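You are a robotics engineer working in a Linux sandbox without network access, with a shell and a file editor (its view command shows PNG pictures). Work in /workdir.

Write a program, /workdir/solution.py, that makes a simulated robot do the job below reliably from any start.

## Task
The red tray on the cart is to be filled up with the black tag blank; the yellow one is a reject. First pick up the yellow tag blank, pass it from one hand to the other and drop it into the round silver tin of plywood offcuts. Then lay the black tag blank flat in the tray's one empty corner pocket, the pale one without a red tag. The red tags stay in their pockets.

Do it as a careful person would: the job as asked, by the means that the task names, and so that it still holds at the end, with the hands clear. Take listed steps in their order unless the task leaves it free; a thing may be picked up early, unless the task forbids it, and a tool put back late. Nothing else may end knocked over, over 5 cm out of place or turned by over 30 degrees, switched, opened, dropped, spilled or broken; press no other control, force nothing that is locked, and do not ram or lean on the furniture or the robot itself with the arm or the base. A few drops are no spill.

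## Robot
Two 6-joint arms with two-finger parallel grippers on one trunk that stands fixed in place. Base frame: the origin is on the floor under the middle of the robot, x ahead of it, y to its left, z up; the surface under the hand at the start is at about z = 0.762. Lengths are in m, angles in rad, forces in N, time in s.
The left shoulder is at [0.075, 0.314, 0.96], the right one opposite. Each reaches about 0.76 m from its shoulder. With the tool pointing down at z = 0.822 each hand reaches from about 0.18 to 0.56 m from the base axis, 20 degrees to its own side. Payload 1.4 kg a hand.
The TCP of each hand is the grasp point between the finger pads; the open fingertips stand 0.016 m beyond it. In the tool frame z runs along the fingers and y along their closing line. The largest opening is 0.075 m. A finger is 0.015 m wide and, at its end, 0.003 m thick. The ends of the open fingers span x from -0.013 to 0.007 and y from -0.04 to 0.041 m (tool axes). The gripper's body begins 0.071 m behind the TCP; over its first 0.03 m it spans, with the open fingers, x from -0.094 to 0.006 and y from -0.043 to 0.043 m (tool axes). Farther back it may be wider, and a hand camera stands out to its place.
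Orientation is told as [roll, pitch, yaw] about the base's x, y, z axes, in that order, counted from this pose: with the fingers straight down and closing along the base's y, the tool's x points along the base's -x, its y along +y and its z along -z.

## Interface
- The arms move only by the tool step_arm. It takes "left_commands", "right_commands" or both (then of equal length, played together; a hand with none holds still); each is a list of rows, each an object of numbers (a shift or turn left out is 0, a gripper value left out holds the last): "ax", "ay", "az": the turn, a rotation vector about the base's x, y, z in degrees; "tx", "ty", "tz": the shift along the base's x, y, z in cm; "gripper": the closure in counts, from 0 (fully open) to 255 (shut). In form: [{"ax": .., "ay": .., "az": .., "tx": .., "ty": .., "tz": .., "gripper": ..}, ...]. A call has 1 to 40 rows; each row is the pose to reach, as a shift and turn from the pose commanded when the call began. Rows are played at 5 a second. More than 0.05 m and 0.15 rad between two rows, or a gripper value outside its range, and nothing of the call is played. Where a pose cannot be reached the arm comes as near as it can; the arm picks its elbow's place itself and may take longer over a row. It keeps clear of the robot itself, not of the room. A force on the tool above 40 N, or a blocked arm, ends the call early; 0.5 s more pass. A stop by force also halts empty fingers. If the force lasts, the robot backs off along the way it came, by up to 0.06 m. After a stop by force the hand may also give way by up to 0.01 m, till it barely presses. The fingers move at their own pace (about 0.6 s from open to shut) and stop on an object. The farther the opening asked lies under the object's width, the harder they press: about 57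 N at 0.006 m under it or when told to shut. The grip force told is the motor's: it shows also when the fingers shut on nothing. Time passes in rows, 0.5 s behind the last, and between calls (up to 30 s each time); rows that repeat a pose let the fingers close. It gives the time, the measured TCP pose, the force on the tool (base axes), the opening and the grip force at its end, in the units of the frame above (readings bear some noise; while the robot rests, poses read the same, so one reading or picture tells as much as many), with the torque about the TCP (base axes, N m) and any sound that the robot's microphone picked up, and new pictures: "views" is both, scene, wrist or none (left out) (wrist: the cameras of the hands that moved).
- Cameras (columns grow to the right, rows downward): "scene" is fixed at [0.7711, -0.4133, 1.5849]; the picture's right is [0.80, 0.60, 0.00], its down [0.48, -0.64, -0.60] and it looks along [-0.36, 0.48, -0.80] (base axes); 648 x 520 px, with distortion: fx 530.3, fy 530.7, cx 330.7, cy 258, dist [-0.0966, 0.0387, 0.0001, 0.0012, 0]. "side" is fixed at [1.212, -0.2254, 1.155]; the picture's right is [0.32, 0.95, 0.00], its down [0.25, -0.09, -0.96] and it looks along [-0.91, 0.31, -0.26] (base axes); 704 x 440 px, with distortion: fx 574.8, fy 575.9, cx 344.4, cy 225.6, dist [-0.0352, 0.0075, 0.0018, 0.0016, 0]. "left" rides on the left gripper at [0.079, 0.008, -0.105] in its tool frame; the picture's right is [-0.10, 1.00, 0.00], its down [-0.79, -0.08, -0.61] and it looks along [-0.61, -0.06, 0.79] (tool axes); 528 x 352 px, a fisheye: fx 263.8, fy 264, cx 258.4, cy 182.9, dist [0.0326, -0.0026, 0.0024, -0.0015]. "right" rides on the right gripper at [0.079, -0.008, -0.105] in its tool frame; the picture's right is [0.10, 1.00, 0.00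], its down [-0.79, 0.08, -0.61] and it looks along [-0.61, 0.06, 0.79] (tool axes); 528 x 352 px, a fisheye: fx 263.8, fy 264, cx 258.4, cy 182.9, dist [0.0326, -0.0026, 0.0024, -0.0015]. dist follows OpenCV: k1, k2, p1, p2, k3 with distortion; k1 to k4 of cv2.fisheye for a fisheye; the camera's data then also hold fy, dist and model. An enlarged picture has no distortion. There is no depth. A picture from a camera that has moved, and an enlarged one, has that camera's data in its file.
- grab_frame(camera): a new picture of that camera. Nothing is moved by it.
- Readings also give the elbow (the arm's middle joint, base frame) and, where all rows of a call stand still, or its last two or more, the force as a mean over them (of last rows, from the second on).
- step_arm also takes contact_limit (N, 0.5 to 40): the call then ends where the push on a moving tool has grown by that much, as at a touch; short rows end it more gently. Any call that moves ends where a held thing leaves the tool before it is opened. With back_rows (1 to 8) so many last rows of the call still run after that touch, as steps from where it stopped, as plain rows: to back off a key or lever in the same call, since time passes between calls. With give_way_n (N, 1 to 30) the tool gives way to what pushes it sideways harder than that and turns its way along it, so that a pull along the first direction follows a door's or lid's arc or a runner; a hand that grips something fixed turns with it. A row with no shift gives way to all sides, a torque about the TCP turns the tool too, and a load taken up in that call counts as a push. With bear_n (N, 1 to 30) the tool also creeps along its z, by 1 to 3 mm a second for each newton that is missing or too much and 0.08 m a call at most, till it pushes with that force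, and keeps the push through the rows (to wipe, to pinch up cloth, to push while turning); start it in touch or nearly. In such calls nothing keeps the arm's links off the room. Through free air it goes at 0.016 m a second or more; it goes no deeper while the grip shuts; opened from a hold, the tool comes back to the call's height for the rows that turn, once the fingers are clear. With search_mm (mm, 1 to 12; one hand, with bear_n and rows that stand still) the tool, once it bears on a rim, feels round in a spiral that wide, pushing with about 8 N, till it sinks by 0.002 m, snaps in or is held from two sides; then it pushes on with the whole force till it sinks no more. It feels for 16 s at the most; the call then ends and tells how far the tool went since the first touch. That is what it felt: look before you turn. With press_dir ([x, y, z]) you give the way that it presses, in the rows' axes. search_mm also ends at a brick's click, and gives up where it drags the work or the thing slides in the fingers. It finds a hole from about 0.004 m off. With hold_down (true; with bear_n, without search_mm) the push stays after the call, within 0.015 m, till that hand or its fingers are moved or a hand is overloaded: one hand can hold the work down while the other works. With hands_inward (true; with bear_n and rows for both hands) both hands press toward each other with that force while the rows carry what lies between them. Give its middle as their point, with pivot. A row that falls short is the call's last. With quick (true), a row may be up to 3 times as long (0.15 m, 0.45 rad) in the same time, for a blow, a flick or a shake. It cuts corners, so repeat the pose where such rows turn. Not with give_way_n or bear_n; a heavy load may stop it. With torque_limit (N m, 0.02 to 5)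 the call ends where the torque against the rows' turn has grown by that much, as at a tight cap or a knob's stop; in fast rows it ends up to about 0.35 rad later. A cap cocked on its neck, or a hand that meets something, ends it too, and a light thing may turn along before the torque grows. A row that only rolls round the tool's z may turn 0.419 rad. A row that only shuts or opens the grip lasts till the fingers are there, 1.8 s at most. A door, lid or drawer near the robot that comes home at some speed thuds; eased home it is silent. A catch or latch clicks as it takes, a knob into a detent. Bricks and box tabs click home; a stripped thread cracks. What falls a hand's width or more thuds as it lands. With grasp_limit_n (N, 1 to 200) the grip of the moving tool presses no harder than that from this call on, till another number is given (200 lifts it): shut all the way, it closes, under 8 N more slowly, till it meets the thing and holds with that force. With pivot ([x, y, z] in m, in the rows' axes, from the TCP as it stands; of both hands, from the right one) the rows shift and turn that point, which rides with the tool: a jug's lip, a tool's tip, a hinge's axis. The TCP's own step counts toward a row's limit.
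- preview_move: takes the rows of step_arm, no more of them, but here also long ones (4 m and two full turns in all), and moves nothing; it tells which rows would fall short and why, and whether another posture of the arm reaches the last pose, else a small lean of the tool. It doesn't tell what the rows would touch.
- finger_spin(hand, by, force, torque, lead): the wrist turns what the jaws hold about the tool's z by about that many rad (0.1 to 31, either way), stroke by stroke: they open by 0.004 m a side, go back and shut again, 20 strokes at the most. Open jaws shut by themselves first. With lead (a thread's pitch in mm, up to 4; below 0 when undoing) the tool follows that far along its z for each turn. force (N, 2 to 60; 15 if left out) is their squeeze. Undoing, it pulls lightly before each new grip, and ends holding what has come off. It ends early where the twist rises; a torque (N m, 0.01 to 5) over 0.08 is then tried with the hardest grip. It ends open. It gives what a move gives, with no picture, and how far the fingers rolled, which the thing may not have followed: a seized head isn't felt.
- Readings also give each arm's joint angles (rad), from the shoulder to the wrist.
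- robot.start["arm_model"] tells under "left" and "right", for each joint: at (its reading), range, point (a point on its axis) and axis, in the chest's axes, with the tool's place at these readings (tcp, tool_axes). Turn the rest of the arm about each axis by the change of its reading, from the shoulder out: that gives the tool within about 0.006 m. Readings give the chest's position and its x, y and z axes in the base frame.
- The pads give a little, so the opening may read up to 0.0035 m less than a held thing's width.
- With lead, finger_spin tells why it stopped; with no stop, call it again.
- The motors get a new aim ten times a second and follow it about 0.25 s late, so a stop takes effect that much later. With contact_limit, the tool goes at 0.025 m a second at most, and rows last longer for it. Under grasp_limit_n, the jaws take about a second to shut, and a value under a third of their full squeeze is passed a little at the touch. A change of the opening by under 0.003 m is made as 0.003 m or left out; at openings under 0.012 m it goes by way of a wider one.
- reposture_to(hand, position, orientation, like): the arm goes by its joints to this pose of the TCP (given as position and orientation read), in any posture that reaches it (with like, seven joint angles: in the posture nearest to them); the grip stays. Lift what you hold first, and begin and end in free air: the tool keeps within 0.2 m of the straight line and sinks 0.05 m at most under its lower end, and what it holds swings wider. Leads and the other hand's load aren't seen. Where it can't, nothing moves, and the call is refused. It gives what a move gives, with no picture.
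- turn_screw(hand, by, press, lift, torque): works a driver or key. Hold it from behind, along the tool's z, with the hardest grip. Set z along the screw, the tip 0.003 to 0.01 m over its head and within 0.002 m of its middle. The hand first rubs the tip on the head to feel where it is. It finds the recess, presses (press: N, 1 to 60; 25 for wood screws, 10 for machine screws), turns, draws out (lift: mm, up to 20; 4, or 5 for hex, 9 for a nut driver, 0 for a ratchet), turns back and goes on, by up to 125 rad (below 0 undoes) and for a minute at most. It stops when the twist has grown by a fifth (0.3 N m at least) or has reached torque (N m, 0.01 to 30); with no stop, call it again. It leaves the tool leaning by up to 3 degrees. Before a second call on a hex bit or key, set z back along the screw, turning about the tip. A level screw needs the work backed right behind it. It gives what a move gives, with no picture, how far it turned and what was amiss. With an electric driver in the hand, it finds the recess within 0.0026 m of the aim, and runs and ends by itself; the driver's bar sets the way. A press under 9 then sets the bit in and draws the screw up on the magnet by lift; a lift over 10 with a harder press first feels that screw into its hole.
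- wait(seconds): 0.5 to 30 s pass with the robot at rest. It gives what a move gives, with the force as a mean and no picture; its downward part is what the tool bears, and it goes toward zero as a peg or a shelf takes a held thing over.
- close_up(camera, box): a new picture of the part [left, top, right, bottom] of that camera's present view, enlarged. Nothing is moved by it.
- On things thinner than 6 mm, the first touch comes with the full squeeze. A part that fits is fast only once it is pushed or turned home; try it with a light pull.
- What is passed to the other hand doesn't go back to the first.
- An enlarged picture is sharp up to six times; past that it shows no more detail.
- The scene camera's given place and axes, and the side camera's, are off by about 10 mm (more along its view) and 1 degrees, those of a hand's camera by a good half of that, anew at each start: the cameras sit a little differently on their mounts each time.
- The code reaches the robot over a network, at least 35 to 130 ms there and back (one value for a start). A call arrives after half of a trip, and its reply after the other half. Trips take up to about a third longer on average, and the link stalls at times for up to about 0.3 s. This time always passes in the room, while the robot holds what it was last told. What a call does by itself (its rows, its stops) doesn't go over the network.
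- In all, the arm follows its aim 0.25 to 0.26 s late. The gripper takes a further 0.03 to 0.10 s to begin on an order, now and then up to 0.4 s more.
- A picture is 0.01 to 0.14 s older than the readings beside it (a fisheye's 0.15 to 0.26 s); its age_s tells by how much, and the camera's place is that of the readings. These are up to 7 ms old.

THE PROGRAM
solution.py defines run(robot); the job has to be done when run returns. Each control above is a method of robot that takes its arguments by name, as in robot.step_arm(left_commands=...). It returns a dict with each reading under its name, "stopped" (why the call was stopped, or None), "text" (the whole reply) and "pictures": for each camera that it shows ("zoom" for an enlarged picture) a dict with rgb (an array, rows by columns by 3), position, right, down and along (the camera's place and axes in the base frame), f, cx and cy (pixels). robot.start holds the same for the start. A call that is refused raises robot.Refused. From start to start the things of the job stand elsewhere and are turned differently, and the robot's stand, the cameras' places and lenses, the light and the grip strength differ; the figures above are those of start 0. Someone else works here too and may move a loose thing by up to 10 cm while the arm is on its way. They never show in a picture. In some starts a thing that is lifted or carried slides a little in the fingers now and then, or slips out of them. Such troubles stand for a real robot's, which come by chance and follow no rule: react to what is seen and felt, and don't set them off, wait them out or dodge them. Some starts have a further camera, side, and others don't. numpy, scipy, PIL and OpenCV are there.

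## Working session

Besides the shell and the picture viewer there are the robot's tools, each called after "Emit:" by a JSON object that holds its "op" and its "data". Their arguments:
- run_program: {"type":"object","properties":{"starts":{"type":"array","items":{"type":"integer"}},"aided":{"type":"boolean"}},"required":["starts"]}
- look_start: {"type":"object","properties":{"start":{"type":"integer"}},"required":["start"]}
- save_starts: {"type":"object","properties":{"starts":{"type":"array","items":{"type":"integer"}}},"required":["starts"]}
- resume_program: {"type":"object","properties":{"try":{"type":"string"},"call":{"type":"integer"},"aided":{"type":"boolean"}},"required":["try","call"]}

Start 0 reads:
time_s: 0.0
left_position: [0.2258, 0.4986, 1.0222]
left_orientation: [0.014, 0.0, 0.002]
left_wrist_force: [0.1, 0.8, 0.8]
left_ft_torque: [-0.01, 0.03, -0.01]
left_grip_width: 0.0751
left_finger_force: 0.2
left_joint angles: [-0.752, 0.066, 0.0, 1.59, 1.477, 1.581, -0.75]
left_elbow: [0.0871, 0.3261, 1.2229]
right_position: [0.3975, -0.3002, 0.8847]
right_orientation: [-0.007, -0.002, 0.007]
right_wrist_force: [0.4, 0.6, 0.0]
right_ft_torque: [-0.03, 0.01, 0.04]
right_grip_width: 0.0751
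right_finger_force: 0.0
right_joint angles: [0.003, 0.468, 0.0, 1.628, 1.045, 1.578, -0.003]
right_elbow: [0.199, -0.2991, 1.1958]
chest position: [0.0001, 0.0001, 0.96]
chest axes: [[1.0, 0.0, 0.0], [0.0, 1.0, 0.0], [0.0, 0.0, 1.0]]
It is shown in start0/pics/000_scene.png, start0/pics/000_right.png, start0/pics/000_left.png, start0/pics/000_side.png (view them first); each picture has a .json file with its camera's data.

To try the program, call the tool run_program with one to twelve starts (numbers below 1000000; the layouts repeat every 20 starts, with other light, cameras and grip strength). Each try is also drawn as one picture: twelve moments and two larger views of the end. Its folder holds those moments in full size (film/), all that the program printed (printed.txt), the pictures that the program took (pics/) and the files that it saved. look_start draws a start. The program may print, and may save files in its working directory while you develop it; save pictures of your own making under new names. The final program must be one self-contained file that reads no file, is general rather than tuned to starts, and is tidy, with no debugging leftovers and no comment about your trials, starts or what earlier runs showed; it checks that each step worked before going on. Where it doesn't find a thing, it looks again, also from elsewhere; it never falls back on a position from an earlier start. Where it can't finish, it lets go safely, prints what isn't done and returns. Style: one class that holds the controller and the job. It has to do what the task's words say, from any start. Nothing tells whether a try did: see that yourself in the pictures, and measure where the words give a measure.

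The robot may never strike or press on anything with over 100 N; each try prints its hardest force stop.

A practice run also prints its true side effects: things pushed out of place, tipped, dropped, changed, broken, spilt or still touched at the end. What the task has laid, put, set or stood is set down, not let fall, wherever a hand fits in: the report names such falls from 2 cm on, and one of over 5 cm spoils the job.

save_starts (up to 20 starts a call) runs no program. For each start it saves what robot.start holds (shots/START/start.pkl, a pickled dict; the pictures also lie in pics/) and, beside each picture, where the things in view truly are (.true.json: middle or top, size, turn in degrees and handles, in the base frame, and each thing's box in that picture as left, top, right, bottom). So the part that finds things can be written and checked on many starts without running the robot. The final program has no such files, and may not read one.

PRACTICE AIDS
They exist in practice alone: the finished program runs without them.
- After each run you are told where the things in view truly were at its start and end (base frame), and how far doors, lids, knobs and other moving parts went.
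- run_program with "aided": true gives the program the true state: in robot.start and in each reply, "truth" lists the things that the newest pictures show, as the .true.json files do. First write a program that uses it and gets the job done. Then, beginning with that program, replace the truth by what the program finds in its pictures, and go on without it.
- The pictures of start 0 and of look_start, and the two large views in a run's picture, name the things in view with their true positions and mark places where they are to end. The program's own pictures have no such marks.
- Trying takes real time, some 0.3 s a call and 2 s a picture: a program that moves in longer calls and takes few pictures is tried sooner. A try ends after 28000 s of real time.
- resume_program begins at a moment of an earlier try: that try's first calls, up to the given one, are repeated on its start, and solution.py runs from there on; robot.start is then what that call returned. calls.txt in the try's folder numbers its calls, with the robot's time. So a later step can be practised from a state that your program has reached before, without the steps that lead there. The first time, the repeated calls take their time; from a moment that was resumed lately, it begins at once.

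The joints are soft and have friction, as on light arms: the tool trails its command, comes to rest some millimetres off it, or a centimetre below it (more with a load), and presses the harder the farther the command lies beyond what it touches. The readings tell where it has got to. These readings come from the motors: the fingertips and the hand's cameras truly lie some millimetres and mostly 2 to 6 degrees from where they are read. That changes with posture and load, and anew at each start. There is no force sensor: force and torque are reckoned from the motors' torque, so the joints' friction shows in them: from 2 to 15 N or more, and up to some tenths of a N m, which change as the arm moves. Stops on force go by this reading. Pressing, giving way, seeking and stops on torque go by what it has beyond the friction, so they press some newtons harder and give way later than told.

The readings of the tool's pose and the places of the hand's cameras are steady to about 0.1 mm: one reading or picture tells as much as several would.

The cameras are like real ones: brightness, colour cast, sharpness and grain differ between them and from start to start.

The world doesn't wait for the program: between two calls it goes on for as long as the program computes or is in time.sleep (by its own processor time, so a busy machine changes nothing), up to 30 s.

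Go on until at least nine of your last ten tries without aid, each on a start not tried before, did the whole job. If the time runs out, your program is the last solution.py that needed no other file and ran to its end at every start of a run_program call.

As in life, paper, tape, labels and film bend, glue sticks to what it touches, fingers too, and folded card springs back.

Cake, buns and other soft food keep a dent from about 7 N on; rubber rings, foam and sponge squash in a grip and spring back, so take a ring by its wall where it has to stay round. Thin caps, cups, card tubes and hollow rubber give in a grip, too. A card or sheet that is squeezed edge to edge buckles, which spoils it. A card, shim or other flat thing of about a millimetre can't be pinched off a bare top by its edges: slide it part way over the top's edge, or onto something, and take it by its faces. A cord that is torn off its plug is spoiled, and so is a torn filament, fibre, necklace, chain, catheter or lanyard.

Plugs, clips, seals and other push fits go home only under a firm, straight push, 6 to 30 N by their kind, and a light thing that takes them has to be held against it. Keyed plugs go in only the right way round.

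```bash
cd /workdir; ls -laR . | head -50; for f in start0/pics/*.json; do echo $f; cat $f; echo; done; nproc; python3 -c "import cv2, scipy, numpy; print(cv2.__version__, scipy.__version__, numpy.__version__)"; pip list 2>/dev/null
```

```text
.:
total 16
drwxr-xr-x  4 agent agent 4096 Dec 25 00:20 .
drwxr-xr-x 22 root  root  4096 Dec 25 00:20 ..
drwxr-xr-x  2 agent agent 4096 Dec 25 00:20 pics
drwxr-xr-x  3 agent agent 4096 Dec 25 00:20 start0

./pics:
total 8
drwxr-xr-x 2 agent agent 4096 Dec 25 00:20 .
drwxr-xr-x 4 agent agent 4096 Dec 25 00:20 ..

./start0:
total 12
drwxr-xr-x 3 agent agent 4096 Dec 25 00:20 .
drwxr-xr-x 4 agent agent 4096 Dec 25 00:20 ..
drwxr-xr-x 2 agent agent 4096 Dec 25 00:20 pics

./start0/pics:
total 1360
drwxr-xr-x 2 agent agent   4096 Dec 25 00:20 .
drwxr-xr-x 3 agent agent   4096 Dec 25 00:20 ..
-rw-r--r-- 1 agent agent    274 Jan  1  1970 000_left.json
-rw-r--r-- 1 agent agent 276186 Jan  1  1970 000_left.png
-rw-r--r-- 1 agent agent    276 Jan  1  1970 000_right.json
-rw-r--r-- 1 agent agent 265346 Jan  1  1970 000_right.png
-rw-r--r-- 1 agent agent    276 Jan  1  1970 000_scene.json
-rw-r--r-- 1 agent agent 420265 Jan  1  1970 000_scene.png
-rw-r--r-- 1 agent agent    272 Jan  1  1970 000_side.json
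-rw-r--r-- 1 agent agent 399776 Jan  1  1970 000_side.png
start0/pics/000_left.json
{"position": [0.146, 0.505, 1.1266], "right": [0.0961, 0.9952, 0.0155], "down": [0.7869, -0.0855, 0.6112], "along": [0.6096, -0.0466, -0.7914], "f": 263.8, "cx": 258.4, "cy": 182.9, "fy": 264.0, "dist": [0.0326, -0.0026, 0.0024, -0.0015], "model": "fisheye", "age_s": 0.192}
start0/pics/000_right.json
{"position": [0.3186, -0.3076, 0.9896], "right": [-0.105, 0.9945, -0.0063], "down": [0.7849, 0.0868, 0.6135], "along": [0.6107, 0.0595, -0.7897], "f": 263.8, "cx": 258.4, "cy": 182.9, "fy": 264.0, "dist": [0.0326, -0.0026, 0.0024, -0.0015], "model": "fisheye", "age_s": 0.203}
start0/pics/000_scene.json
{"position": [0.7711, -0.4133, 1.5849], "right": [0.7966, 0.6045, 0.0], "down": [0.4828, -0.6363, -0.6017], "along": [-0.3637, 0.4794, -0.7987], "f": 530.3, "cx": 330.7, "cy": 258.0, "fy": 530.7, "dist": [-0.0966, 0.0387, 0.0001, 0.0012, 0], "model": "radial", "age_s": 0.109}
start0/pics/000_side.json
{"position": [1.212, -0.2254, 1.155], "right": [0.3239, 0.9461, 0.0], "down": [0.25, -0.0856, -0.9645], "along": [-0.9124, 0.3124, -0.2643], "f": 574.8, "cx": 344.4, "cy": 225.6, "fy": 575.9, "dist": [-0.0352, 0.0075, 0.0018, 0.0016, 0], "model": "radial", "age_s": 0.091}
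2
4.12.0 1.16.1 2.3.5
```

View /workdir/start0/pics/000_scene.png

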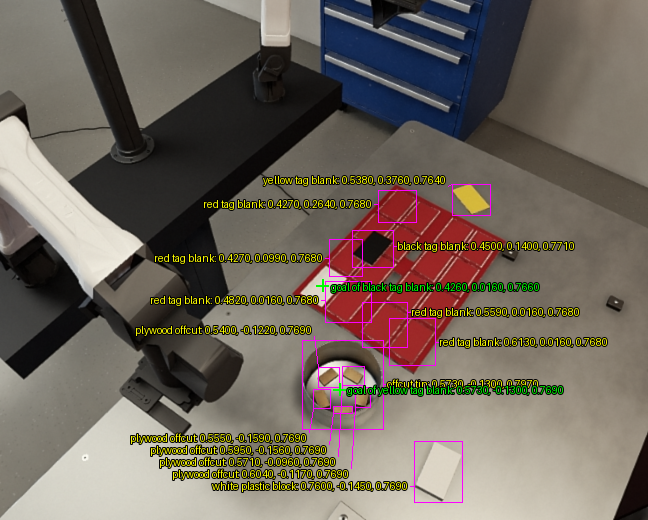

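View /workdir/start0/pics/000_right.png

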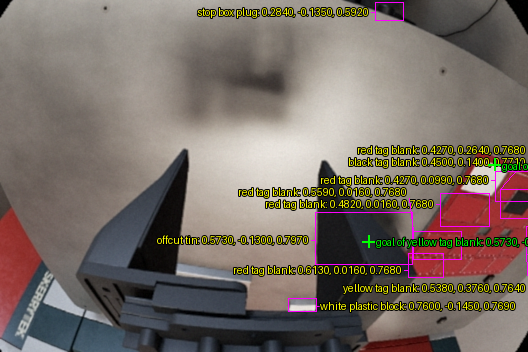

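View /workdir/start0/pics/000_left.png

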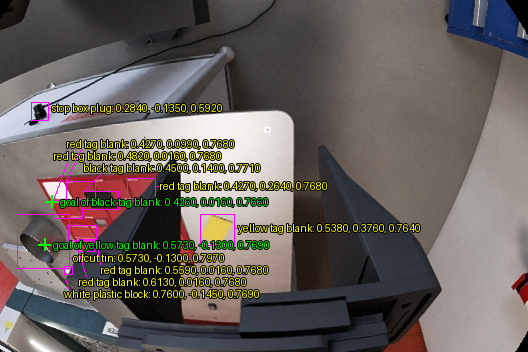

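View /workdir/start0/pics/000_side.png

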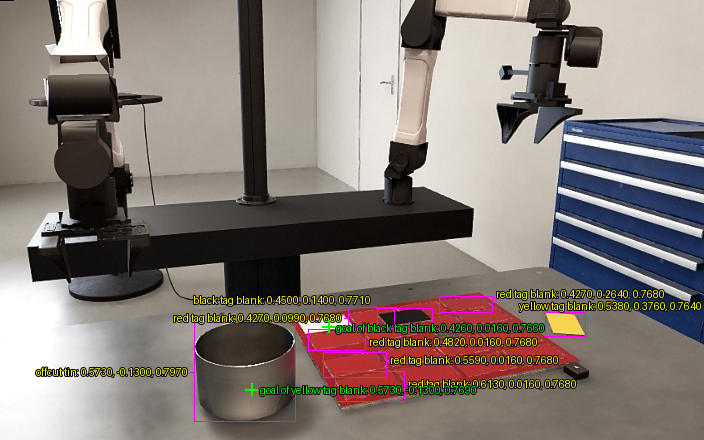

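Emit:
{"op": "save_starts", "data": {"starts": [0,1,2,3,4,5,6,7,8,9,10,11,12,13,14,15,16,17,18,19]}}

```text
shots/0: start.pkl, pics/000_scene.true.json, pics/000_right.true.json, pics/000_left.true.json, pics/000_side.true.json
shots/1: start.pkl, pics/000_scene.true.json, pics/000_right.true.json, pics/000_left.true.json, pics/000_side.true.json
shots/2: start.pkl, pics/000_scene.true.json, pics/000_right.true.json, pics/000_left.true.json, pics/000_side.true.json
shots/3: start.pkl, pics/000_scene.true.json, pics/000_right.true.json, pics/000_left.true.json, pics/000_side.true.json
shots/4: start.pkl, pics/000_scene.true.json, pics/000_right.true.json, pics/000_left.true.json, pics/000_side.true.json
shots/5: start.pkl, pics/000_scene.true.json, pics/000_right.true.json, pics/000_left.true.json, pics/000_side.true.json
shots/6: start.pkl, pics/000_scene.true.json, pics/000_right.true.json, pics/000_left.true.json, pics/000_side.true.json
shots/7: start.pkl, pics/000_scene.true.json, pics/000_right.true.json, pics/000_left.true.json, pics/000_side.true.json
shots/8: start.pkl, pics/000_scene.true.json, pics/000_right.true.json, pics/000_left.true.json, pics/000_side.true.json
shots/9: start.pkl, pics/000_scene.true.json, pics/000_right.true.json, pics/000_left.true.json, pics/000_side.true.json
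shots/10: start.pkl, pics/000_scene.true.json, pics/000_right.true.json, pics/000_left.true.json, pics/000_side.true.json
shots/11: start.pkl, pics/000_scene.true.json, pics/000_right.true.json, pics/000_left.true.json, pics/000_side.true.json
shots/12: start.pkl, pics/000_scene.true.json, pics/000_right.true.json, pics/000_left.true.json, pics/000_side.true.json
shots/13: start.pkl, pics/000_scene.true.json, pics/000_right.true.json, pics/000_left.true.json, pics/000_side.true.json
shots/14: start.pkl, pics/000_scene.true.json, pics/000_right.true.json, pics/000_left.true.json, pics/000_side.true.json
shots/15: start.pkl, pics/000_scene.true.json, pics/000_right.true.json, pics/000_left.true.json, pics/000_side.true.json
shots/16: start.pkl, pics/000_scene.true.json, pics/000_right.true.json, pics/000_left.true.json, pics/000_side.true.json
shots/17: start.pkl, pics/000_scene.true.json, pics/000_right.true.json, pics/000_left.true.json, pics/000_side.true.json
shots/18: start.pkl, pics/000_scene.true.json, pics/000_right.true.json, pics/000_left.true.json, pics/000_side.true.json
shots/19: start.pkl, pics/000_scene.true.json, pics/000_right.true.json, pics/000_left.true.json, pics/000_side.true.json
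```

```bash
cd /workdir; ls shots/0 shots/0/pics; cat shots/0/pics/000_scene.true.json; python3 -c "
import pickle
d=pickle.load(open('shots/0/start.pkl','rb'))
for k,v in d.items():
    if k=='pictures':
        for c,p in v.items(): print(c,{a:(b.shape if hasattr(b,'shape') and a=='rgb' else b) for a,b in p.items()})
    else: print(k,':',v)
"
```

```text
shots/0:
pics
start.pkl

shots/0/pics:
000_left.json
000_left.png
000_left.true.json
000_right.json
000_right.png
000_right.true.json
000_scene.json
000_scene.png
000_scene.true.json
000_side.json
000_side.png
000_side.true.json
{"time_s": 0.0, "things": [{"name": "yellow tag blank", "centre": [0.538, 0.376, 0.764], "size": [0.074, 0.046, 0.003], "yaw": 152.0, "tilt": 0, "foot_top_z": [0.762, 0.765], "box": [452, 184, 490, 215]}, {"name": "offcut tin", "centre": [0.573, -0.13, 0.797], "size": [0.12, 0.12, 0.07], "yaw": -122.0, "tilt": 0, "foot_top_z": [0.762, 0.832], "box": [302, 340, 383, 429]}, {"name": "black tag blank", "centre": [0.45, 0.14, 0.771], "size": [0.074, 0.046, 0.003], "yaw": -90.0, "tilt": 0, "foot_top_z": [0.769, 0.772], "box": [352, 230, 393, 267]}, {"name": "red tray corner pocket", "top": [0.426, 0.016, 0.766], "size": [0.077, 0.049], "yaw": -90.0}, {"name": "plywood offcut", "centre": [0.555, -0.159, 0.769], "size": [0.03, 0.018, 0.006], "yaw": -32.0, "tilt": 0, "foot_top_z": [0.766, 0.772], "box": [313, 389, 330, 408]}, {"name": "plywood offcut", "centre": [0.54, -0.122, 0.769], "size": [0.03, 0.018, 0.006], "yaw": -104.0, "tilt": 0, "foot_top_z": [0.766, 0.772], "box": [318, 367, 339, 387]}, {"name": "plywood offcut", "centre": [0.595, -0.156, 0.769], "size": [0.03, 0.018, 0.006], "yaw": 40.0, "tilt": 0, "foot_top_z": [0.766, 0.772], "box": [333, 406, 352, 413]}, {"name": "plywood offcut", "centre":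 [0.571, -0.096, 0.769], "size": [0.03, 0.018, 0.006], "yaw": -176.0, "tilt": 0, "foot_top_z": [0.766, 0.772], "box": [342, 366, 364, 385]}, {"name": "plywood offcut", "centre": [0.604, -0.117, 0.769], "size": [0.03, 0.018, 0.006], "yaw": 112.0, "tilt": 0, "foot_top_z": [0.766, 0.772], "box": [355, 387, 370, 407]}, {"name": "red tag blank", "centre": [0.482, 0.016, 0.768], "size": [0.074, 0.046, 0.003], "yaw": -90.0, "tilt": 0, "foot_top_z": [0.766, 0.769], "box": [325, 281, 371, 322]}, {"name": "stop box plug", "centre": [0.284, -0.135, 0.592], "size": [0.036, 0.036, 0.036], "yaw": -90.0, "tilt": 90, "foot_top_z": [0.574, 0.61]}, {"name": "red tag blank", "centre": [0.559, 0.016, 0.768], "size": [0.074, 0.046, 0.003], "yaw": -90.0, "tilt": 0, "foot_top_z": [0.766, 0.769], "box": [362, 302, 407, 347]}, {"name": "red tag blank", "centre": [0.427, 0.264, 0.768], "size": [0.074, 0.046, 0.003], "yaw": -90.0, "tilt": 0, "foot_top_z": [0.766, 0.769], "box": [378, 190, 416, 222]}, {"name": "red tag blank", "centre": [0.613, 0.016, 0.768], "size": [0.074, 0.046, 0.003], "yaw": -90.0, "tilt": 0, "foot_top_z": [0.766, 0.769], "box": [389, 318, 435, 365]}, {"name": "white plastic block", "centre": [0.76, -0.145, 0.769], "size": [0.072, 0.044, 0.015], "yaw": -82.0, "tilt": 0, "foot_top_z": [0.762, 0.777], "box": [414, 441, 462, 502]}, {"name": "red tag blank", "centre": [0.427, 0.099, 0.768], "size": [0.074, 0.046, 0.003], "yaw": -90.0, "tilt": 0, "foot_top_z": [0.766, 0.769], "box": [329, 239, 362, 276]}]}stopped : None
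text : time_s: 0.0
left_position: [0.2258, 0.4986, 1.0222]
left_orientation: [0.014, 0.0, 0.002]
left_wrist_force: [0.1, 0.8, 0.8]
left_ft_torque: [-0.01, 0.03, -0.01]
left_grip_width: 0.0751
left_finger_force: 0.2
left_joint angles: [-0.752, 0.066, 0.0, 1.59, 1.477, 1.581, -0.75]
left_elbow: [0.0871, 0.3261, 1.2229]
right_position: [0.3975, -0.3002, 0.8847]
right_orientation: [-0.007, -0.002, 0.007]
right_wrist_force: [0.4, 0.6, 0.0]
right_ft_torque: [-0.03, 0.01, 0.04]
right_grip_width: 0.0751
right_finger_force: 0.0
right_joint angles: [0.003, 0.468, 0.0, 1.628, 1.045, 1.578, -0.003]
right_elbow: [0.199, -0.2991, 1.1958]
chest position: [0.0001, 0.0001, 0.96]
chest axes: [[1.0, 0.0, 0.0], [0.0, 1.0, 0.0], [0.0, 0.0, 1.0]]
time_s : 0.0
left_position : [0.2258, 0.4986, 1.0222]
left_orientation : [0.014, 0.0, 0.002]
left_wrist_force : [0.1, 0.8, 0.8]
left_ft_torque : [-0.01, 0.03, -0.01]
left_grip_width : 0.0751
left_finger_force : 0.2
left_joint angles : [-0.752, 0.066, 0.0, 1.59, 1.477, 1.581, -0.75]
left_elbow : [0.0871, 0.3261, 1.2229]
right_position : [0.3975, -0.3002, 0.8847]
right_orientation : [-0.007, -0.002, 0.007]
right_wrist_force : [0.4, 0.6, 0.0]
right_ft_torque : [-0.03, 0.01, 0.04]
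right_grip_width : 0.0751
right_finger_force : 0.0
right_joint angles : [0.003, 0.468, 0.0, 1.628, 1.045, 1.578, -0.003]
right_elbow : [0.199, -0.2991, 1.1958]
chest position : [0.0001, 0.0001, 0.96]
chest axes : [[1.0, 0.0, 0.0], [0.0, 1.0, 0.0], [0.0, 0.0, 1.0]]
scene {'position': array([ 0.7711, -0.4133,  1.5849]), 'right': array([0.7966, 0.6045, 0.    ]), 'down': array([ 0.4828, -0.6363, -0.6017]), 'along': array([-0.3637,  0.4794, -0.7987]), 'f': 530.3, 'cx': 330.7, 'cy': 258.0, 'fy': 530.7, 'dist': array([-0.0966,  0.0387,  0.0001,  0.0012,  0.    ]), 'model': 'radial', 'age_s': 0.109, 'rgb': (520, 648, 3)}
right {'position': array([ 0.3186, -0.3076,  0.9896]), 'right': array([-0.105 ,  0.9945, -0.0063]), 'down': array([0.7849, 0.0868, 0.6135]), 'along': array([ 0.6107,  0.0595, -0.7897]), 'f': 263.8, 'cx': 258.4, 'cy': 182.9, 'fy': 264.0, 'dist': array([ 0.0326, -0.0026,  0.0024, -0.0015]), 'model': 'fisheye', 'age_s': 0.203, 'rgb': (352, 528, 3)}
left {'position': array([0.146 , 0.505 , 1.1266]), 'right': array([0.0961, 0.9952, 0.0155]), 'down': array([ 0.7869, -0.0855,  0.6112]), 'along': array([ 0.6096, -0.0466, -0.7914]), 'f': 263.8, 'cx': 258.4, 'cy': 182.9, 'fy': 264.0, 'dist': array([ 0.0326, -0.0026,  0.0024, -0.0015]), 'model': 'fisheye', 'age_s': 0.192, 'rgb': (352, 528, 3)}
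side {'position': array([ 1.212 , -0.2254,  1.155 ]), 'right': array([0.3239, 0.9461, 0.    ]), 'down': array([ 0.25  , -0.0856, -0.9645]), 'along': array([-0.9124,  0.3124, -0.2643]), 'f': 574.8, 'cx': 344.4, 'cy': 225.6, 'fy': 575.9, 'dist': array([-0.0352,  0.0075,  0.0018,  0.0016,  0.    ]), 'model': 'radial', 'age_s': 0.091, 'rgb': (440, 704, 3)}
arm_model : {'left': {'at': [-0.75171, 0.06632, 0.0, 1.58912, 1.47655, 1.58162, -0.75067], 'range': [[-2.58309, 3.01942], [-1.53589, 2.05949], [0.0, 0.0], [0.03491, 3.05433], [-1.53589, 1.53589], [0.03491, 3.10669], [-2.05949, 2.05949]], 'point': [[0.06, 0.3, -0.0409], [0.0746, 0.3136, 0.0], [0.0746, 0.3136, 0.0], [0.0874, 0.3256, 0.2634], [0.2695, 0.4958, 0.3025], [0.2988, 0.5232, 0.2288], [0.27, 0.4968, 0.1932]], 'axis': [[0.0, 0.0, -1.0], [-0.6829, 0.7305, 0.0], [0.0, 0.0, 0.0], [-0.6829, 0.7305, 0.0], [-0.6829, 0.7305, 0.0], [0.7305, 0.6829, 0.0096], [0.0004, -0.0144, 0.9999]], 'slides': [False, False, False, False, False, False, False], 'tcp': [0.2259, 0.4986, 0.0622], 'tool_axes': [[-1.0, -0.0011, 0.0004], [-0.0011, 0.9999, 0.0144], [-0.0004, 0.0144, -0.9999]]}, 'right': {'at': [0.00349, 0.4674, 0.0, 1.62804, 1.04475, 1.57795, -0.00367], 'range': [[-2.58309, 3.01942], [-1.53589, 2.05949], [0.0, 0.0], [0.03491, 3.05433], [-1.53589, 1.53589], [0.03491, 3.10669], [-2.05949, 2.05949]], 'point': [[0.06, -0.3, -0.0409], [0.08, -0.2999, 0.0], [0.08, -0.2999, 0.0], [0.199, -0.2995, 0.2357], [0.4411, -0.2986, 0.1649], [0.4807, -0.2985, 0.091], [0.4412, -0.2989, 0.0556]], 'axis': [[0.0, 0.0, 1.0], [-0.0035, 1.0, 0.0], [0.0, 0.0, 0.0], [-0.0035, 1.0, 0.0], [-0.0035, 1.0, 0.0], [-1.0, -0.0035, -0.0015], [0.0016, -0.0072, -1.0]], 'slides': [False, False, False, False, False, False, False], 'tcp': [0.3974, -0.3002, -0.0755], 'tool_axes':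 [[-1.0, -0.0072, -0.0015], [-0.0072, 0.9999, -0.0072], [0.0016, -0.0072, -1.0]]}}
```

```bash
cd /workdir; mkdir -p dev; cat > dev/ls.py <<'E'
import json,pickle,glob,sys
import numpy as np
for s in range(20):
    d=pickle.load(open(f'shots/{s}/start.pkl','rb'))
    T={}
    for f in glob.glob(f'shots/{s}/pics/*.true.json'):
        for t in json.load(open(f))['things']:
            T[(t['name'],tuple(t.get('centre',t.get('top'))))]=t
    print('==',s,list(d['pictures']),d['left_position'],d['left_orientation'],d['right_position'],d['right_orientation'],d['chest position'], d['pictures']['scene']['position'])
    for (n,c),t in sorted(T.items()):
        if n in('plywood offcut',): continue
        if n=='red tag blank': continue
        print('   ',n,c,t['size'],t['yaw'],t.get('tilt'),t.get('foot_top_z'))
E
python3 dev/ls.py
python3 - <<'E'
import pickle,numpy as np,cv2
for k in range(0,20,6):
    ims=[]
    for s in range(k,min(k+6,20)):
        d=pickle.load(open(f'/workdir/shots/{s}/start.pkl','rb'))
        im=d['pictures']['scene']['rgb'][:,:,::-1].copy()
        cv2.putText(im,str(s),(10,30),0,1,(0,255,0),2)
        ims.append(im)
    while len(ims)<6: ims.append(ims[0]*0)
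    cv2.imwrite(f'/workdir/dev/m{k}.png',np.vstack([np.hstack(ims[:3]),np.hstack(ims[3:])]))
E
```

```text
== 0 ['scene', 'right', 'left', 'side'] [0.2258, 0.4986, 1.0222] [0.014, 0.0, 0.002] [0.3975, -0.3002, 0.8847] [-0.007, -0.002, 0.007] [0.0001, 0.0001, 0.96] [ 0.7711 -0.4133  1.5849]
    black tag blank (0.45, 0.14, 0.771) [0.074, 0.046, 0.003] -90.0 0 [0.769, 0.772]
    offcut tin (0.573, -0.13, 0.797) [0.12, 0.12, 0.07] -122.0 0 [0.762, 0.832]
    red tray corner pocket (0.426, 0.016, 0.766) [0.077, 0.049] -90.0 None None
    stop box plug (0.284, -0.135, 0.592) [0.036, 0.036, 0.036] -90.0 90 [0.574, 0.61]
    white plastic block (0.76, -0.145, 0.769) [0.072, 0.044, 0.015] -82.0 0 [0.762, 0.777]
    yellow tag blank (0.538, 0.376, 0.764) [0.074, 0.046, 0.003] 152.0 0 [0.762, 0.765]
== 1 ['scene', 'right', 'left', 'side'] [0.2815, 0.1795, 1.0234] [-0.01, -0.005, -0.002] [0.2641, -0.0676, 1.0219] [-0.014, 0.004, 0.003] [-0.0001, 0.0, 0.9601] [ 0.585  -0.5956  1.4902]
    black tag blank (0.365, 0.1, 0.771) [0.074, 0.046, 0.003] -90.0 0 [0.769, 0.772]
    offcut tin (0.42, -0.254, 0.797) [0.12, 0.12, 0.07] -10.0 0 [0.762, 0.832]
    red tray (0.435, 0.1, 0.765) [0.345, 0.257, 0.007] -90.0 0 [0.762, 0.769]
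    red tray corner pocket (0.341, -0.024, 0.766) [0.077, 0.049] -90.0 None None
    yellow tag blank (0.404, 0.485, 0.764) [0.074, 0.046, 0.003] -100.0 0 [0.762, 0.765]
== 2 ['scene', 'right', 'left', 'side'] [0.2577, 0.0936, 1.0232] [0.002, -0.007, -0.003] [0.2707, -0.1938, 1.023] [0.0, 0.009, -0.002] [0.0, 0.0, 0.9601] [ 0.9169 -0.1295  1.6277]
    black tag blank (0.4, -0.026, 0.771) [0.074, 0.046, 0.003] -90.0 0 [0.769, 0.772]
    offcut tin (0.454, -0.374, 0.797) [0.12, 0.12, 0.07] 9.0 0 [0.762, 0.832]
    red tray (0.47, -0.026, 0.765) [0.345, 0.257, 0.007] -90.0 0 [0.762, 0.769]
    red tray corner pocket (0.376, -0.15, 0.766) [0.077, 0.049] -90.0 None None
    yellow tag blank (0.279, 0.326, 0.764) [0.074, 0.046, 0.003] 104.0 0 [0.762, 0.765]
== 3 ['scene', 'right', 'left', 'side'] [0.2436, 0.3548, 1.0226] [0.009, 0.002, -0.01] [0.3948, -0.3022, 0.8844] [-0.004, 0.009, 0.002] [-0.0, 0.0, 0.9601] [ 0.6663 -0.4671  1.5479]
    black tag blank (0.45, 0.255, 0.771) [0.074, 0.046, 0.003] -90.0 0 [0.769, 0.772]
    offcut tin (0.428, -0.069, 0.797) [0.12, 0.12, 0.07] -174.0 0 [0.762, 0.832]
    red tray (0.52, 0.255, 0.765) [0.345, 0.257, 0.007] -90.0 0 [0.762, 0.769]
    red tray corner pocket (0.426, 0.131, 0.766) [0.077, 0.049] -90.0 None None
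    yellow tag blank (0.334, 0.525, 0.764) [0.074, 0.046, 0.003] -118.0 0 [0.762, 0.765]
== 4 ['scene', 'right', 'left', 'side'] [0.1711, 0.5323, 1.0227] [0.012, 0.004, 0.003] [0.3971, -0.3026, 0.8849] [-0.007, 0.0, 0.002] [0.0, 0.0001, 0.9599] [0.6241 0.6099 1.6942]
    black tag blank (0.45, 0.218, 0.771) [0.074, 0.046, 0.003] -90.0 0 [0.769, 0.772]
    offcut tin (0.412, -0.051, 0.797) [0.12, 0.12, 0.07] -57.0 0 [0.762, 0.832]
    red tray corner pocket (0.426, 0.094, 0.766) [0.077, 0.049] -90.0 None None
    stop box plug (0.284, -0.085, 0.592) [0.036, 0.036, 0.036] -90.0 90 [0.574, 0.61]
    white plastic block (0.76, -0.095, 0.769) [0.072, 0.044, 0.015] -82.0 0 [0.762, 0.777]
    yellow tag blank (0.386, 0.54, 0.764) [0.074, 0.046, 0.003] -147.0 0 [0.762, 0.765]
== 5 ['scene', 'right', 'left', 'side'] [0.2939, 0.1597, 1.0239] [0.0, -0.009, -0.005] [0.2653, -0.0593, 1.0228] [0.01, 0.002, 0.002] [-0.0001, -0.0001, 0.9601] [1.0616 0.1402 1.447 ]
    black tag blank (0.436, 0.05, 0.771) [0.074, 0.046, 0.003] -90.0 0 [0.769, 0.772]
    offcut tin (0.445, -0.211, 0.797) [0.12, 0.12, 0.07] 5.0 0 [0.762, 0.832]
    red tray (0.506, 0.05, 0.765) [0.345, 0.257, 0.007] -90.0 0 [0.762, 0.769]
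    red tray corner pocket (0.412, -0.074, 0.766) [0.077, 0.049] -90.0 None None
    yellow tag blank (0.405, 0.453, 0.764) [0.074, 0.046, 0.003] 163.0 0 [0.762, 0.765]
== 6 ['scene', 'right', 'left', 'side'] [0.2579, 0.0869, 1.0234] [-0.007, 0.002, -0.005] [0.2885, -0.1634, 1.0229] [0.0, 0.012, 0.002] [0.0001, 0.0, 0.96] [ 0.8804 -0.1783  1.6352]
    black tag blank (0.388, 0.05, 0.771) [0.074, 0.046, 0.003] -90.0 0 [0.769, 0.772]
    offcut tin (0.488, -0.297, 0.797) [0.12, 0.12, 0.07] 160.0 0 [0.762, 0.832]
    red tray (0.458, 0.05, 0.765) [0.345, 0.257, 0.007] -90.0 0 [0.762, 0.769]
    red tray corner pocket (0.364, -0.074, 0.766) [0.077, 0.049] -90.0 None None
    yellow tag blank (0.369, 0.303, 0.764) [0.074, 0.046, 0.003] 33.0 0 [0.762, 0.765]
== 7 ['scene', 'right', 'left', 'side'] [0.2855, 0.1732, 1.0234] [-0.01, -0.002, 0.0] [0.3973, -0.3007, 0.885] [0.005, -0.002, 0.0] [0.0001, -0.0001, 0.9601] [1.3816 0.1376 1.709 ]
    black tag blank (0.45, 0.139, 0.771) [0.074, 0.046, 0.003] -90.0 0 [0.769, 0.772]
    offcut tin (0.466, -0.268, 0.797) [0.12, 0.12, 0.07] -6.0 0 [0.762, 0.832]
    red tray corner pocket (0.426, 0.015, 0.766) [0.077, 0.049] -90.0 None None
    yellow tag blank (0.485, 0.493, 0.764) [0.074, 0.046, 0.003] 158.0 0 [0.762, 0.765]
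== 8 ['scene', 'right', 'left', 'side'] [0.3123, 0.2374, 1.0224] [-0.001, 0.016, -0.002] [0.3978, -0.3004, 0.8847] [0.005, -0.006, 0.002] [0.0, -0.0002, 0.9601] [1.3178 0.3141 1.787 ]
    black tag blank (0.381, 0.1, 0.771) [0.074, 0.046, 0.003] -90.0 0 [0.769, 0.772]
    offcut tin (0.474, -0.267, 0.797) [0.12, 0.12, 0.07] -35.0 0 [0.762, 0.832]
    red tray corner pocket (0.357, -0.024, 0.766) [0.077, 0.049] -90.0 None None
    yellow tag blank (0.373, 0.5, 0.764) [0.074, 0.046, 0.003] -134.0 0 [0.762, 0.765]
== 9 ['scene', 'right', 'left', 'side'] [0.3149, 0.2362, 1.0232] [-0.009, 0.002, -0.001] [0.3974, -0.2995, 0.8844] [-0.007, -0.002, 0.011] [-0.0002, 0.0002, 0.9598] [ 0.7772 -0.4211  1.513 ]
    black tag blank (0.451, 0.1, 0.771) [0.074, 0.046, 0.003] -90.0 0 [0.769, 0.772]
    offcut tin (0.495, -0.175, 0.797) [0.12, 0.12, 0.07] 64.0 0 [0.762, 0.832]
    red tray corner pocket (0.427, -0.024, 0.766) [0.077, 0.049] -90.0 None None
    yellow tag blank (0.356, 0.395, 0.764) [0.074, 0.046, 0.003] -136.0 0 [0.762, 0.765]
== 10 ['scene', 'right', 'left', 'side'] [0.3056, 0.3001, 1.0237] [0.007, -0.002, -0.01] [0.2987, -0.2578, 1.0234] [0.005, -0.005, -0.002] [0.0001, -0.0001, 0.96] [0.8466 0.6761 1.8128]
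    black tag blank (0.45, -0.112, 0.771) [0.074, 0.046, 0.003] -90.0 0 [0.769, 0.772]
    offcut tin (0.475, -0.454, 0.797) [0.12, 0.12, 0.07] 12.0 0 [0.762, 0.832]
    red tray (0.52, -0.112, 0.765) [0.345, 0.257, 0.007] -90.0 0 [0.762, 0.769]
    red tray corner pocket (0.426, -0.236, 0.766) [0.077, 0.049] -90.0 None None
    yellow tag blank (0.416, 0.2, 0.764) [0.074, 0.046, 0.003] 104.0 0 [0.762, 0.765]
== 11 ['scene', 'right', 'left', 'side'] [0.3057, 0.3001, 1.0234] [0.009, -0.002, -0.009] [0.3207, -0.2304, 1.0236] [0.01, -0.009, 0.0] [-0.0, 0.0, 0.9601] [ 0.8109 -0.5009  1.5584]
    black tag blank (0.45, -0.06, 0.771) [0.074, 0.046, 0.003] -90.0 0 [0.769, 0.772]
    offcut tin (0.429, -0.378, 0.797) [0.12, 0.12, 0.07] 149.0 0 [0.762, 0.832]
    red tray (0.52, -0.06, 0.765) [0.345, 0.257, 0.007] -90.0 0 [0.762, 0.769]
    red tray corner pocket (0.426, -0.184, 0.766) [0.077, 0.049] -90.0 None None
    yellow tag blank (0.343, 0.222, 0.764) [0.074, 0.046, 0.003] -17.0 0 [0.762, 0.765]
== 12 ['scene', 'right', 'left', 'side'] [0.2839, 0.4316, 1.0215] [0.012, 0.002, 0.007] [0.2793, -0.1828, 1.0236] [0.012, -0.009, 0.0] [0.0002, 0.0, 0.9602] [0.4529 0.6087 1.6464]
    black tag blank (0.45, -0.029, 0.771) [0.074, 0.046, 0.003] -90.0 0 [0.769, 0.772]
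    offcut tin (0.396, -0.435, 0.797) [0.12, 0.12, 0.07] 19.0 0 [0.762, 0.832]
    red tray (0.52, -0.029, 0.765) [0.345, 0.257, 0.007] -90.0 0 [0.762, 0.769]
    red tray corner pocket (0.426, -0.153, 0.766) [0.077, 0.049] -90.0 None None
    yellow tag blank (0.459, 0.36, 0.764) [0.074, 0.046, 0.003] 27.0 0 [0.762, 0.765]
== 13 ['scene', 'right', 'left', 'side'] [0.1657, 0.5362, 1.0215] [0.011, 0.005, 0.003] [0.3937, -0.303, 0.8843] [-0.009, 0.014, 0.002] [-0.0, 0.0001, 0.9601] [0.7078 0.7308 1.6436]
    black tag blank (0.45, 0.249, 0.771) [0.074, 0.046, 0.003] -90.0 0 [0.769, 0.772]
    offcut tin (0.404, -0.079, 0.797) [0.12, 0.12, 0.07] -2.0 0 [0.762, 0.832]
    red tray corner pocket (0.426, 0.125, 0.766) [0.077, 0.049] -90.0 None None
    stop box plug (0.284, -0.035, 0.592) [0.036, 0.036, 0.036] -90.0 90 [0.574, 0.61]
    yellow tag blank (0.502, 0.6, 0.764) [0.074, 0.046, 0.003] 15.0 0 [0.762, 0.765]
== 14 ['scene', 'right', 'left', 'side'] [0.2183, 0.504, 1.0226] [0.012, 0.0, 0.003] [0.398, -0.3009, 0.8844] [-0.007, -0.004, 0.005] [-0.0, 0.0, 0.9602] [0.6509 0.6575 1.5389]
    black tag blank (0.45, 0.168, 0.771) [0.074, 0.046, 0.003] -90.0 0 [0.769, 0.772]
    offcut tin (0.494, -0.133, 0.797) [0.12, 0.12, 0.07] -157.0 0 [0.762, 0.832]
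    red tray corner pocket (0.426, 0.044, 0.766) [0.077, 0.049] -90.0 None None
    stop box plug (0.284, -0.085, 0.592) [0.036, 0.036, 0.036] -90.0 90 [0.574, 0.61]
    white plastic block (0.76, -0.095, 0.769) [0.072, 0.044, 0.015] -82.0 0 [0.762, 0.777]
    yellow tag blank (0.333, 0.329, 0.764) [0.074, 0.046, 0.003] -70.0 0 [0.762, 0.765]
== 15 ['scene', 'right', 'left', 'side'] [0.2973, 0.1535, 1.0234] [0.002, -0.007, -0.003] [0.3942, -0.3002, 0.8845] [-0.008, 0.012, 0.007] [0.0, 0.0, 0.96] [1.0396 0.0465 1.5094]
    black tag blank (0.409, 0.1, 0.771) [0.074, 0.046, 0.003] -90.0 0 [0.769, 0.772]
    offcut tin (0.481, -0.221, 0.797) [0.12, 0.12, 0.07] -148.0 0 [0.762, 0.832]
    red tray (0.479, 0.1, 0.765) [0.345, 0.257, 0.007] -90.0 0 [0.762, 0.769]
    red tray corner pocket (0.385, -0.024, 0.766) [0.077, 0.049] -90.0 None None
    yellow tag blank (0.461, 0.387, 0.764) [0.074, 0.046, 0.003] -118.0 0 [0.762, 0.765]
== 16 ['scene', 'right', 'left', 'side'] [0.2649, 0.06, 1.0231] [-0.01, 0.002, -0.005] [0.2971, -0.1469, 1.0229] [-0.002, 0.012, 0.002] [-0.0, -0.0001, 0.96] [ 1.0424 -0.024   1.5555]
    black tag blank (0.45, -0.045, 0.771) [0.074, 0.046, 0.003] -90.0 0 [0.769, 0.772]
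    offcut tin (0.561, -0.309, 0.797) [0.12, 0.12, 0.07] 155.0 0 [0.762, 0.832]
    red tray (0.52, -0.045, 0.765) [0.345, 0.257, 0.007] -90.0 0 [0.762, 0.769]
    red tray corner pocket (0.426, -0.169, 0.766) [0.077, 0.049] -90.0 None None
    yellow tag blank (0.478, 0.25, 0.764) [0.074, 0.046, 0.003] 47.0 0 [0.762, 0.765]
== 17 ['scene', 'right', 'left', 'side'] [0.1833, 0.5343, 1.0225] [0.012, 0.004, 0.0] [0.3979, -0.2978, 0.8847] [0.007, -0.001, 0.009] [-0.0001, 0.0001, 0.9599] [0.1539 0.6943 1.6576]
    black tag blank (0.5, 0.284, 0.771) [0.074, 0.046, 0.003] -90.0 0 [0.769, 0.772]
    offcut tin (0.427, -0.136, 0.797) [0.12, 0.12, 0.07] 159.0 0 [0.762, 0.832]
    red tray corner pocket (0.476, 0.16, 0.766) [0.077, 0.049] -90.0 None None
    stop box plug (0.334, -0.035, 0.592) [0.036, 0.036, 0.036] -90.0 90 [0.574, 0.61]
    yellow tag blank (0.528, 0.517, 0.764) [0.074, 0.046, 0.003] -115.0 0 [0.762, 0.765]
== 18 ['scene', 'right', 'left', 'side'] [0.2629, 0.2956, 1.0224] [0.007, 0.002, 0.002] [0.3976, -0.3027, 0.8845] [-0.005, -0.002, 0.0] [-0.0001, -0.0, 0.9597] [0.8408 0.4495 1.5592]
    black tag blank (0.4, 0.215, 0.771) [0.074, 0.046, 0.003] -90.0 0 [0.769, 0.772]
    offcut tin (0.459, -0.121, 0.797) [0.12, 0.12, 0.07] 20.0 0 [0.762, 0.832]
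    red tray (0.47, 0.215, 0.765) [0.345, 0.257, 0.007] -90.0 0 [0.762, 0.769]
    red tray corner pocket (0.376, 0.091, 0.766) [0.077, 0.049] -90.0 None None
    yellow tag blank (0.363, 0.437, 0.764) [0.074, 0.046, 0.003] 176.0 0 [0.762, 0.765]
== 19 ['scene', 'right', 'left', 'side'] [0.2761, 0.442, 1.02] [0.012, 0.003, 0.003] [0.2887, -0.1653, 1.0235] [0.003, 0.0, 0.003] [0.0, -0.0001, 0.96] [0.5192 0.5409 1.6729]
    black tag blank (0.55, -0.015, 0.771) [0.074, 0.046, 0.003] -90.0 0 [0.769, 0.772]
    offcut tin (0.484, -0.294, 0.797) [0.12, 0.12, 0.07] 86.0 0 [0.762, 0.832]
    red tray (0.62, -0.015, 0.765) [0.345, 0.257, 0.007] -90.0 0 [0.762, 0.769]
    red tray corner pocket (0.526, -0.139, 0.766) [0.077, 0.049] -90.0 None None
    yellow tag blank (0.55, 0.246, 0.764) [0.074, 0.046, 0.003] 139.0 0 [0.762, 0.765]
```

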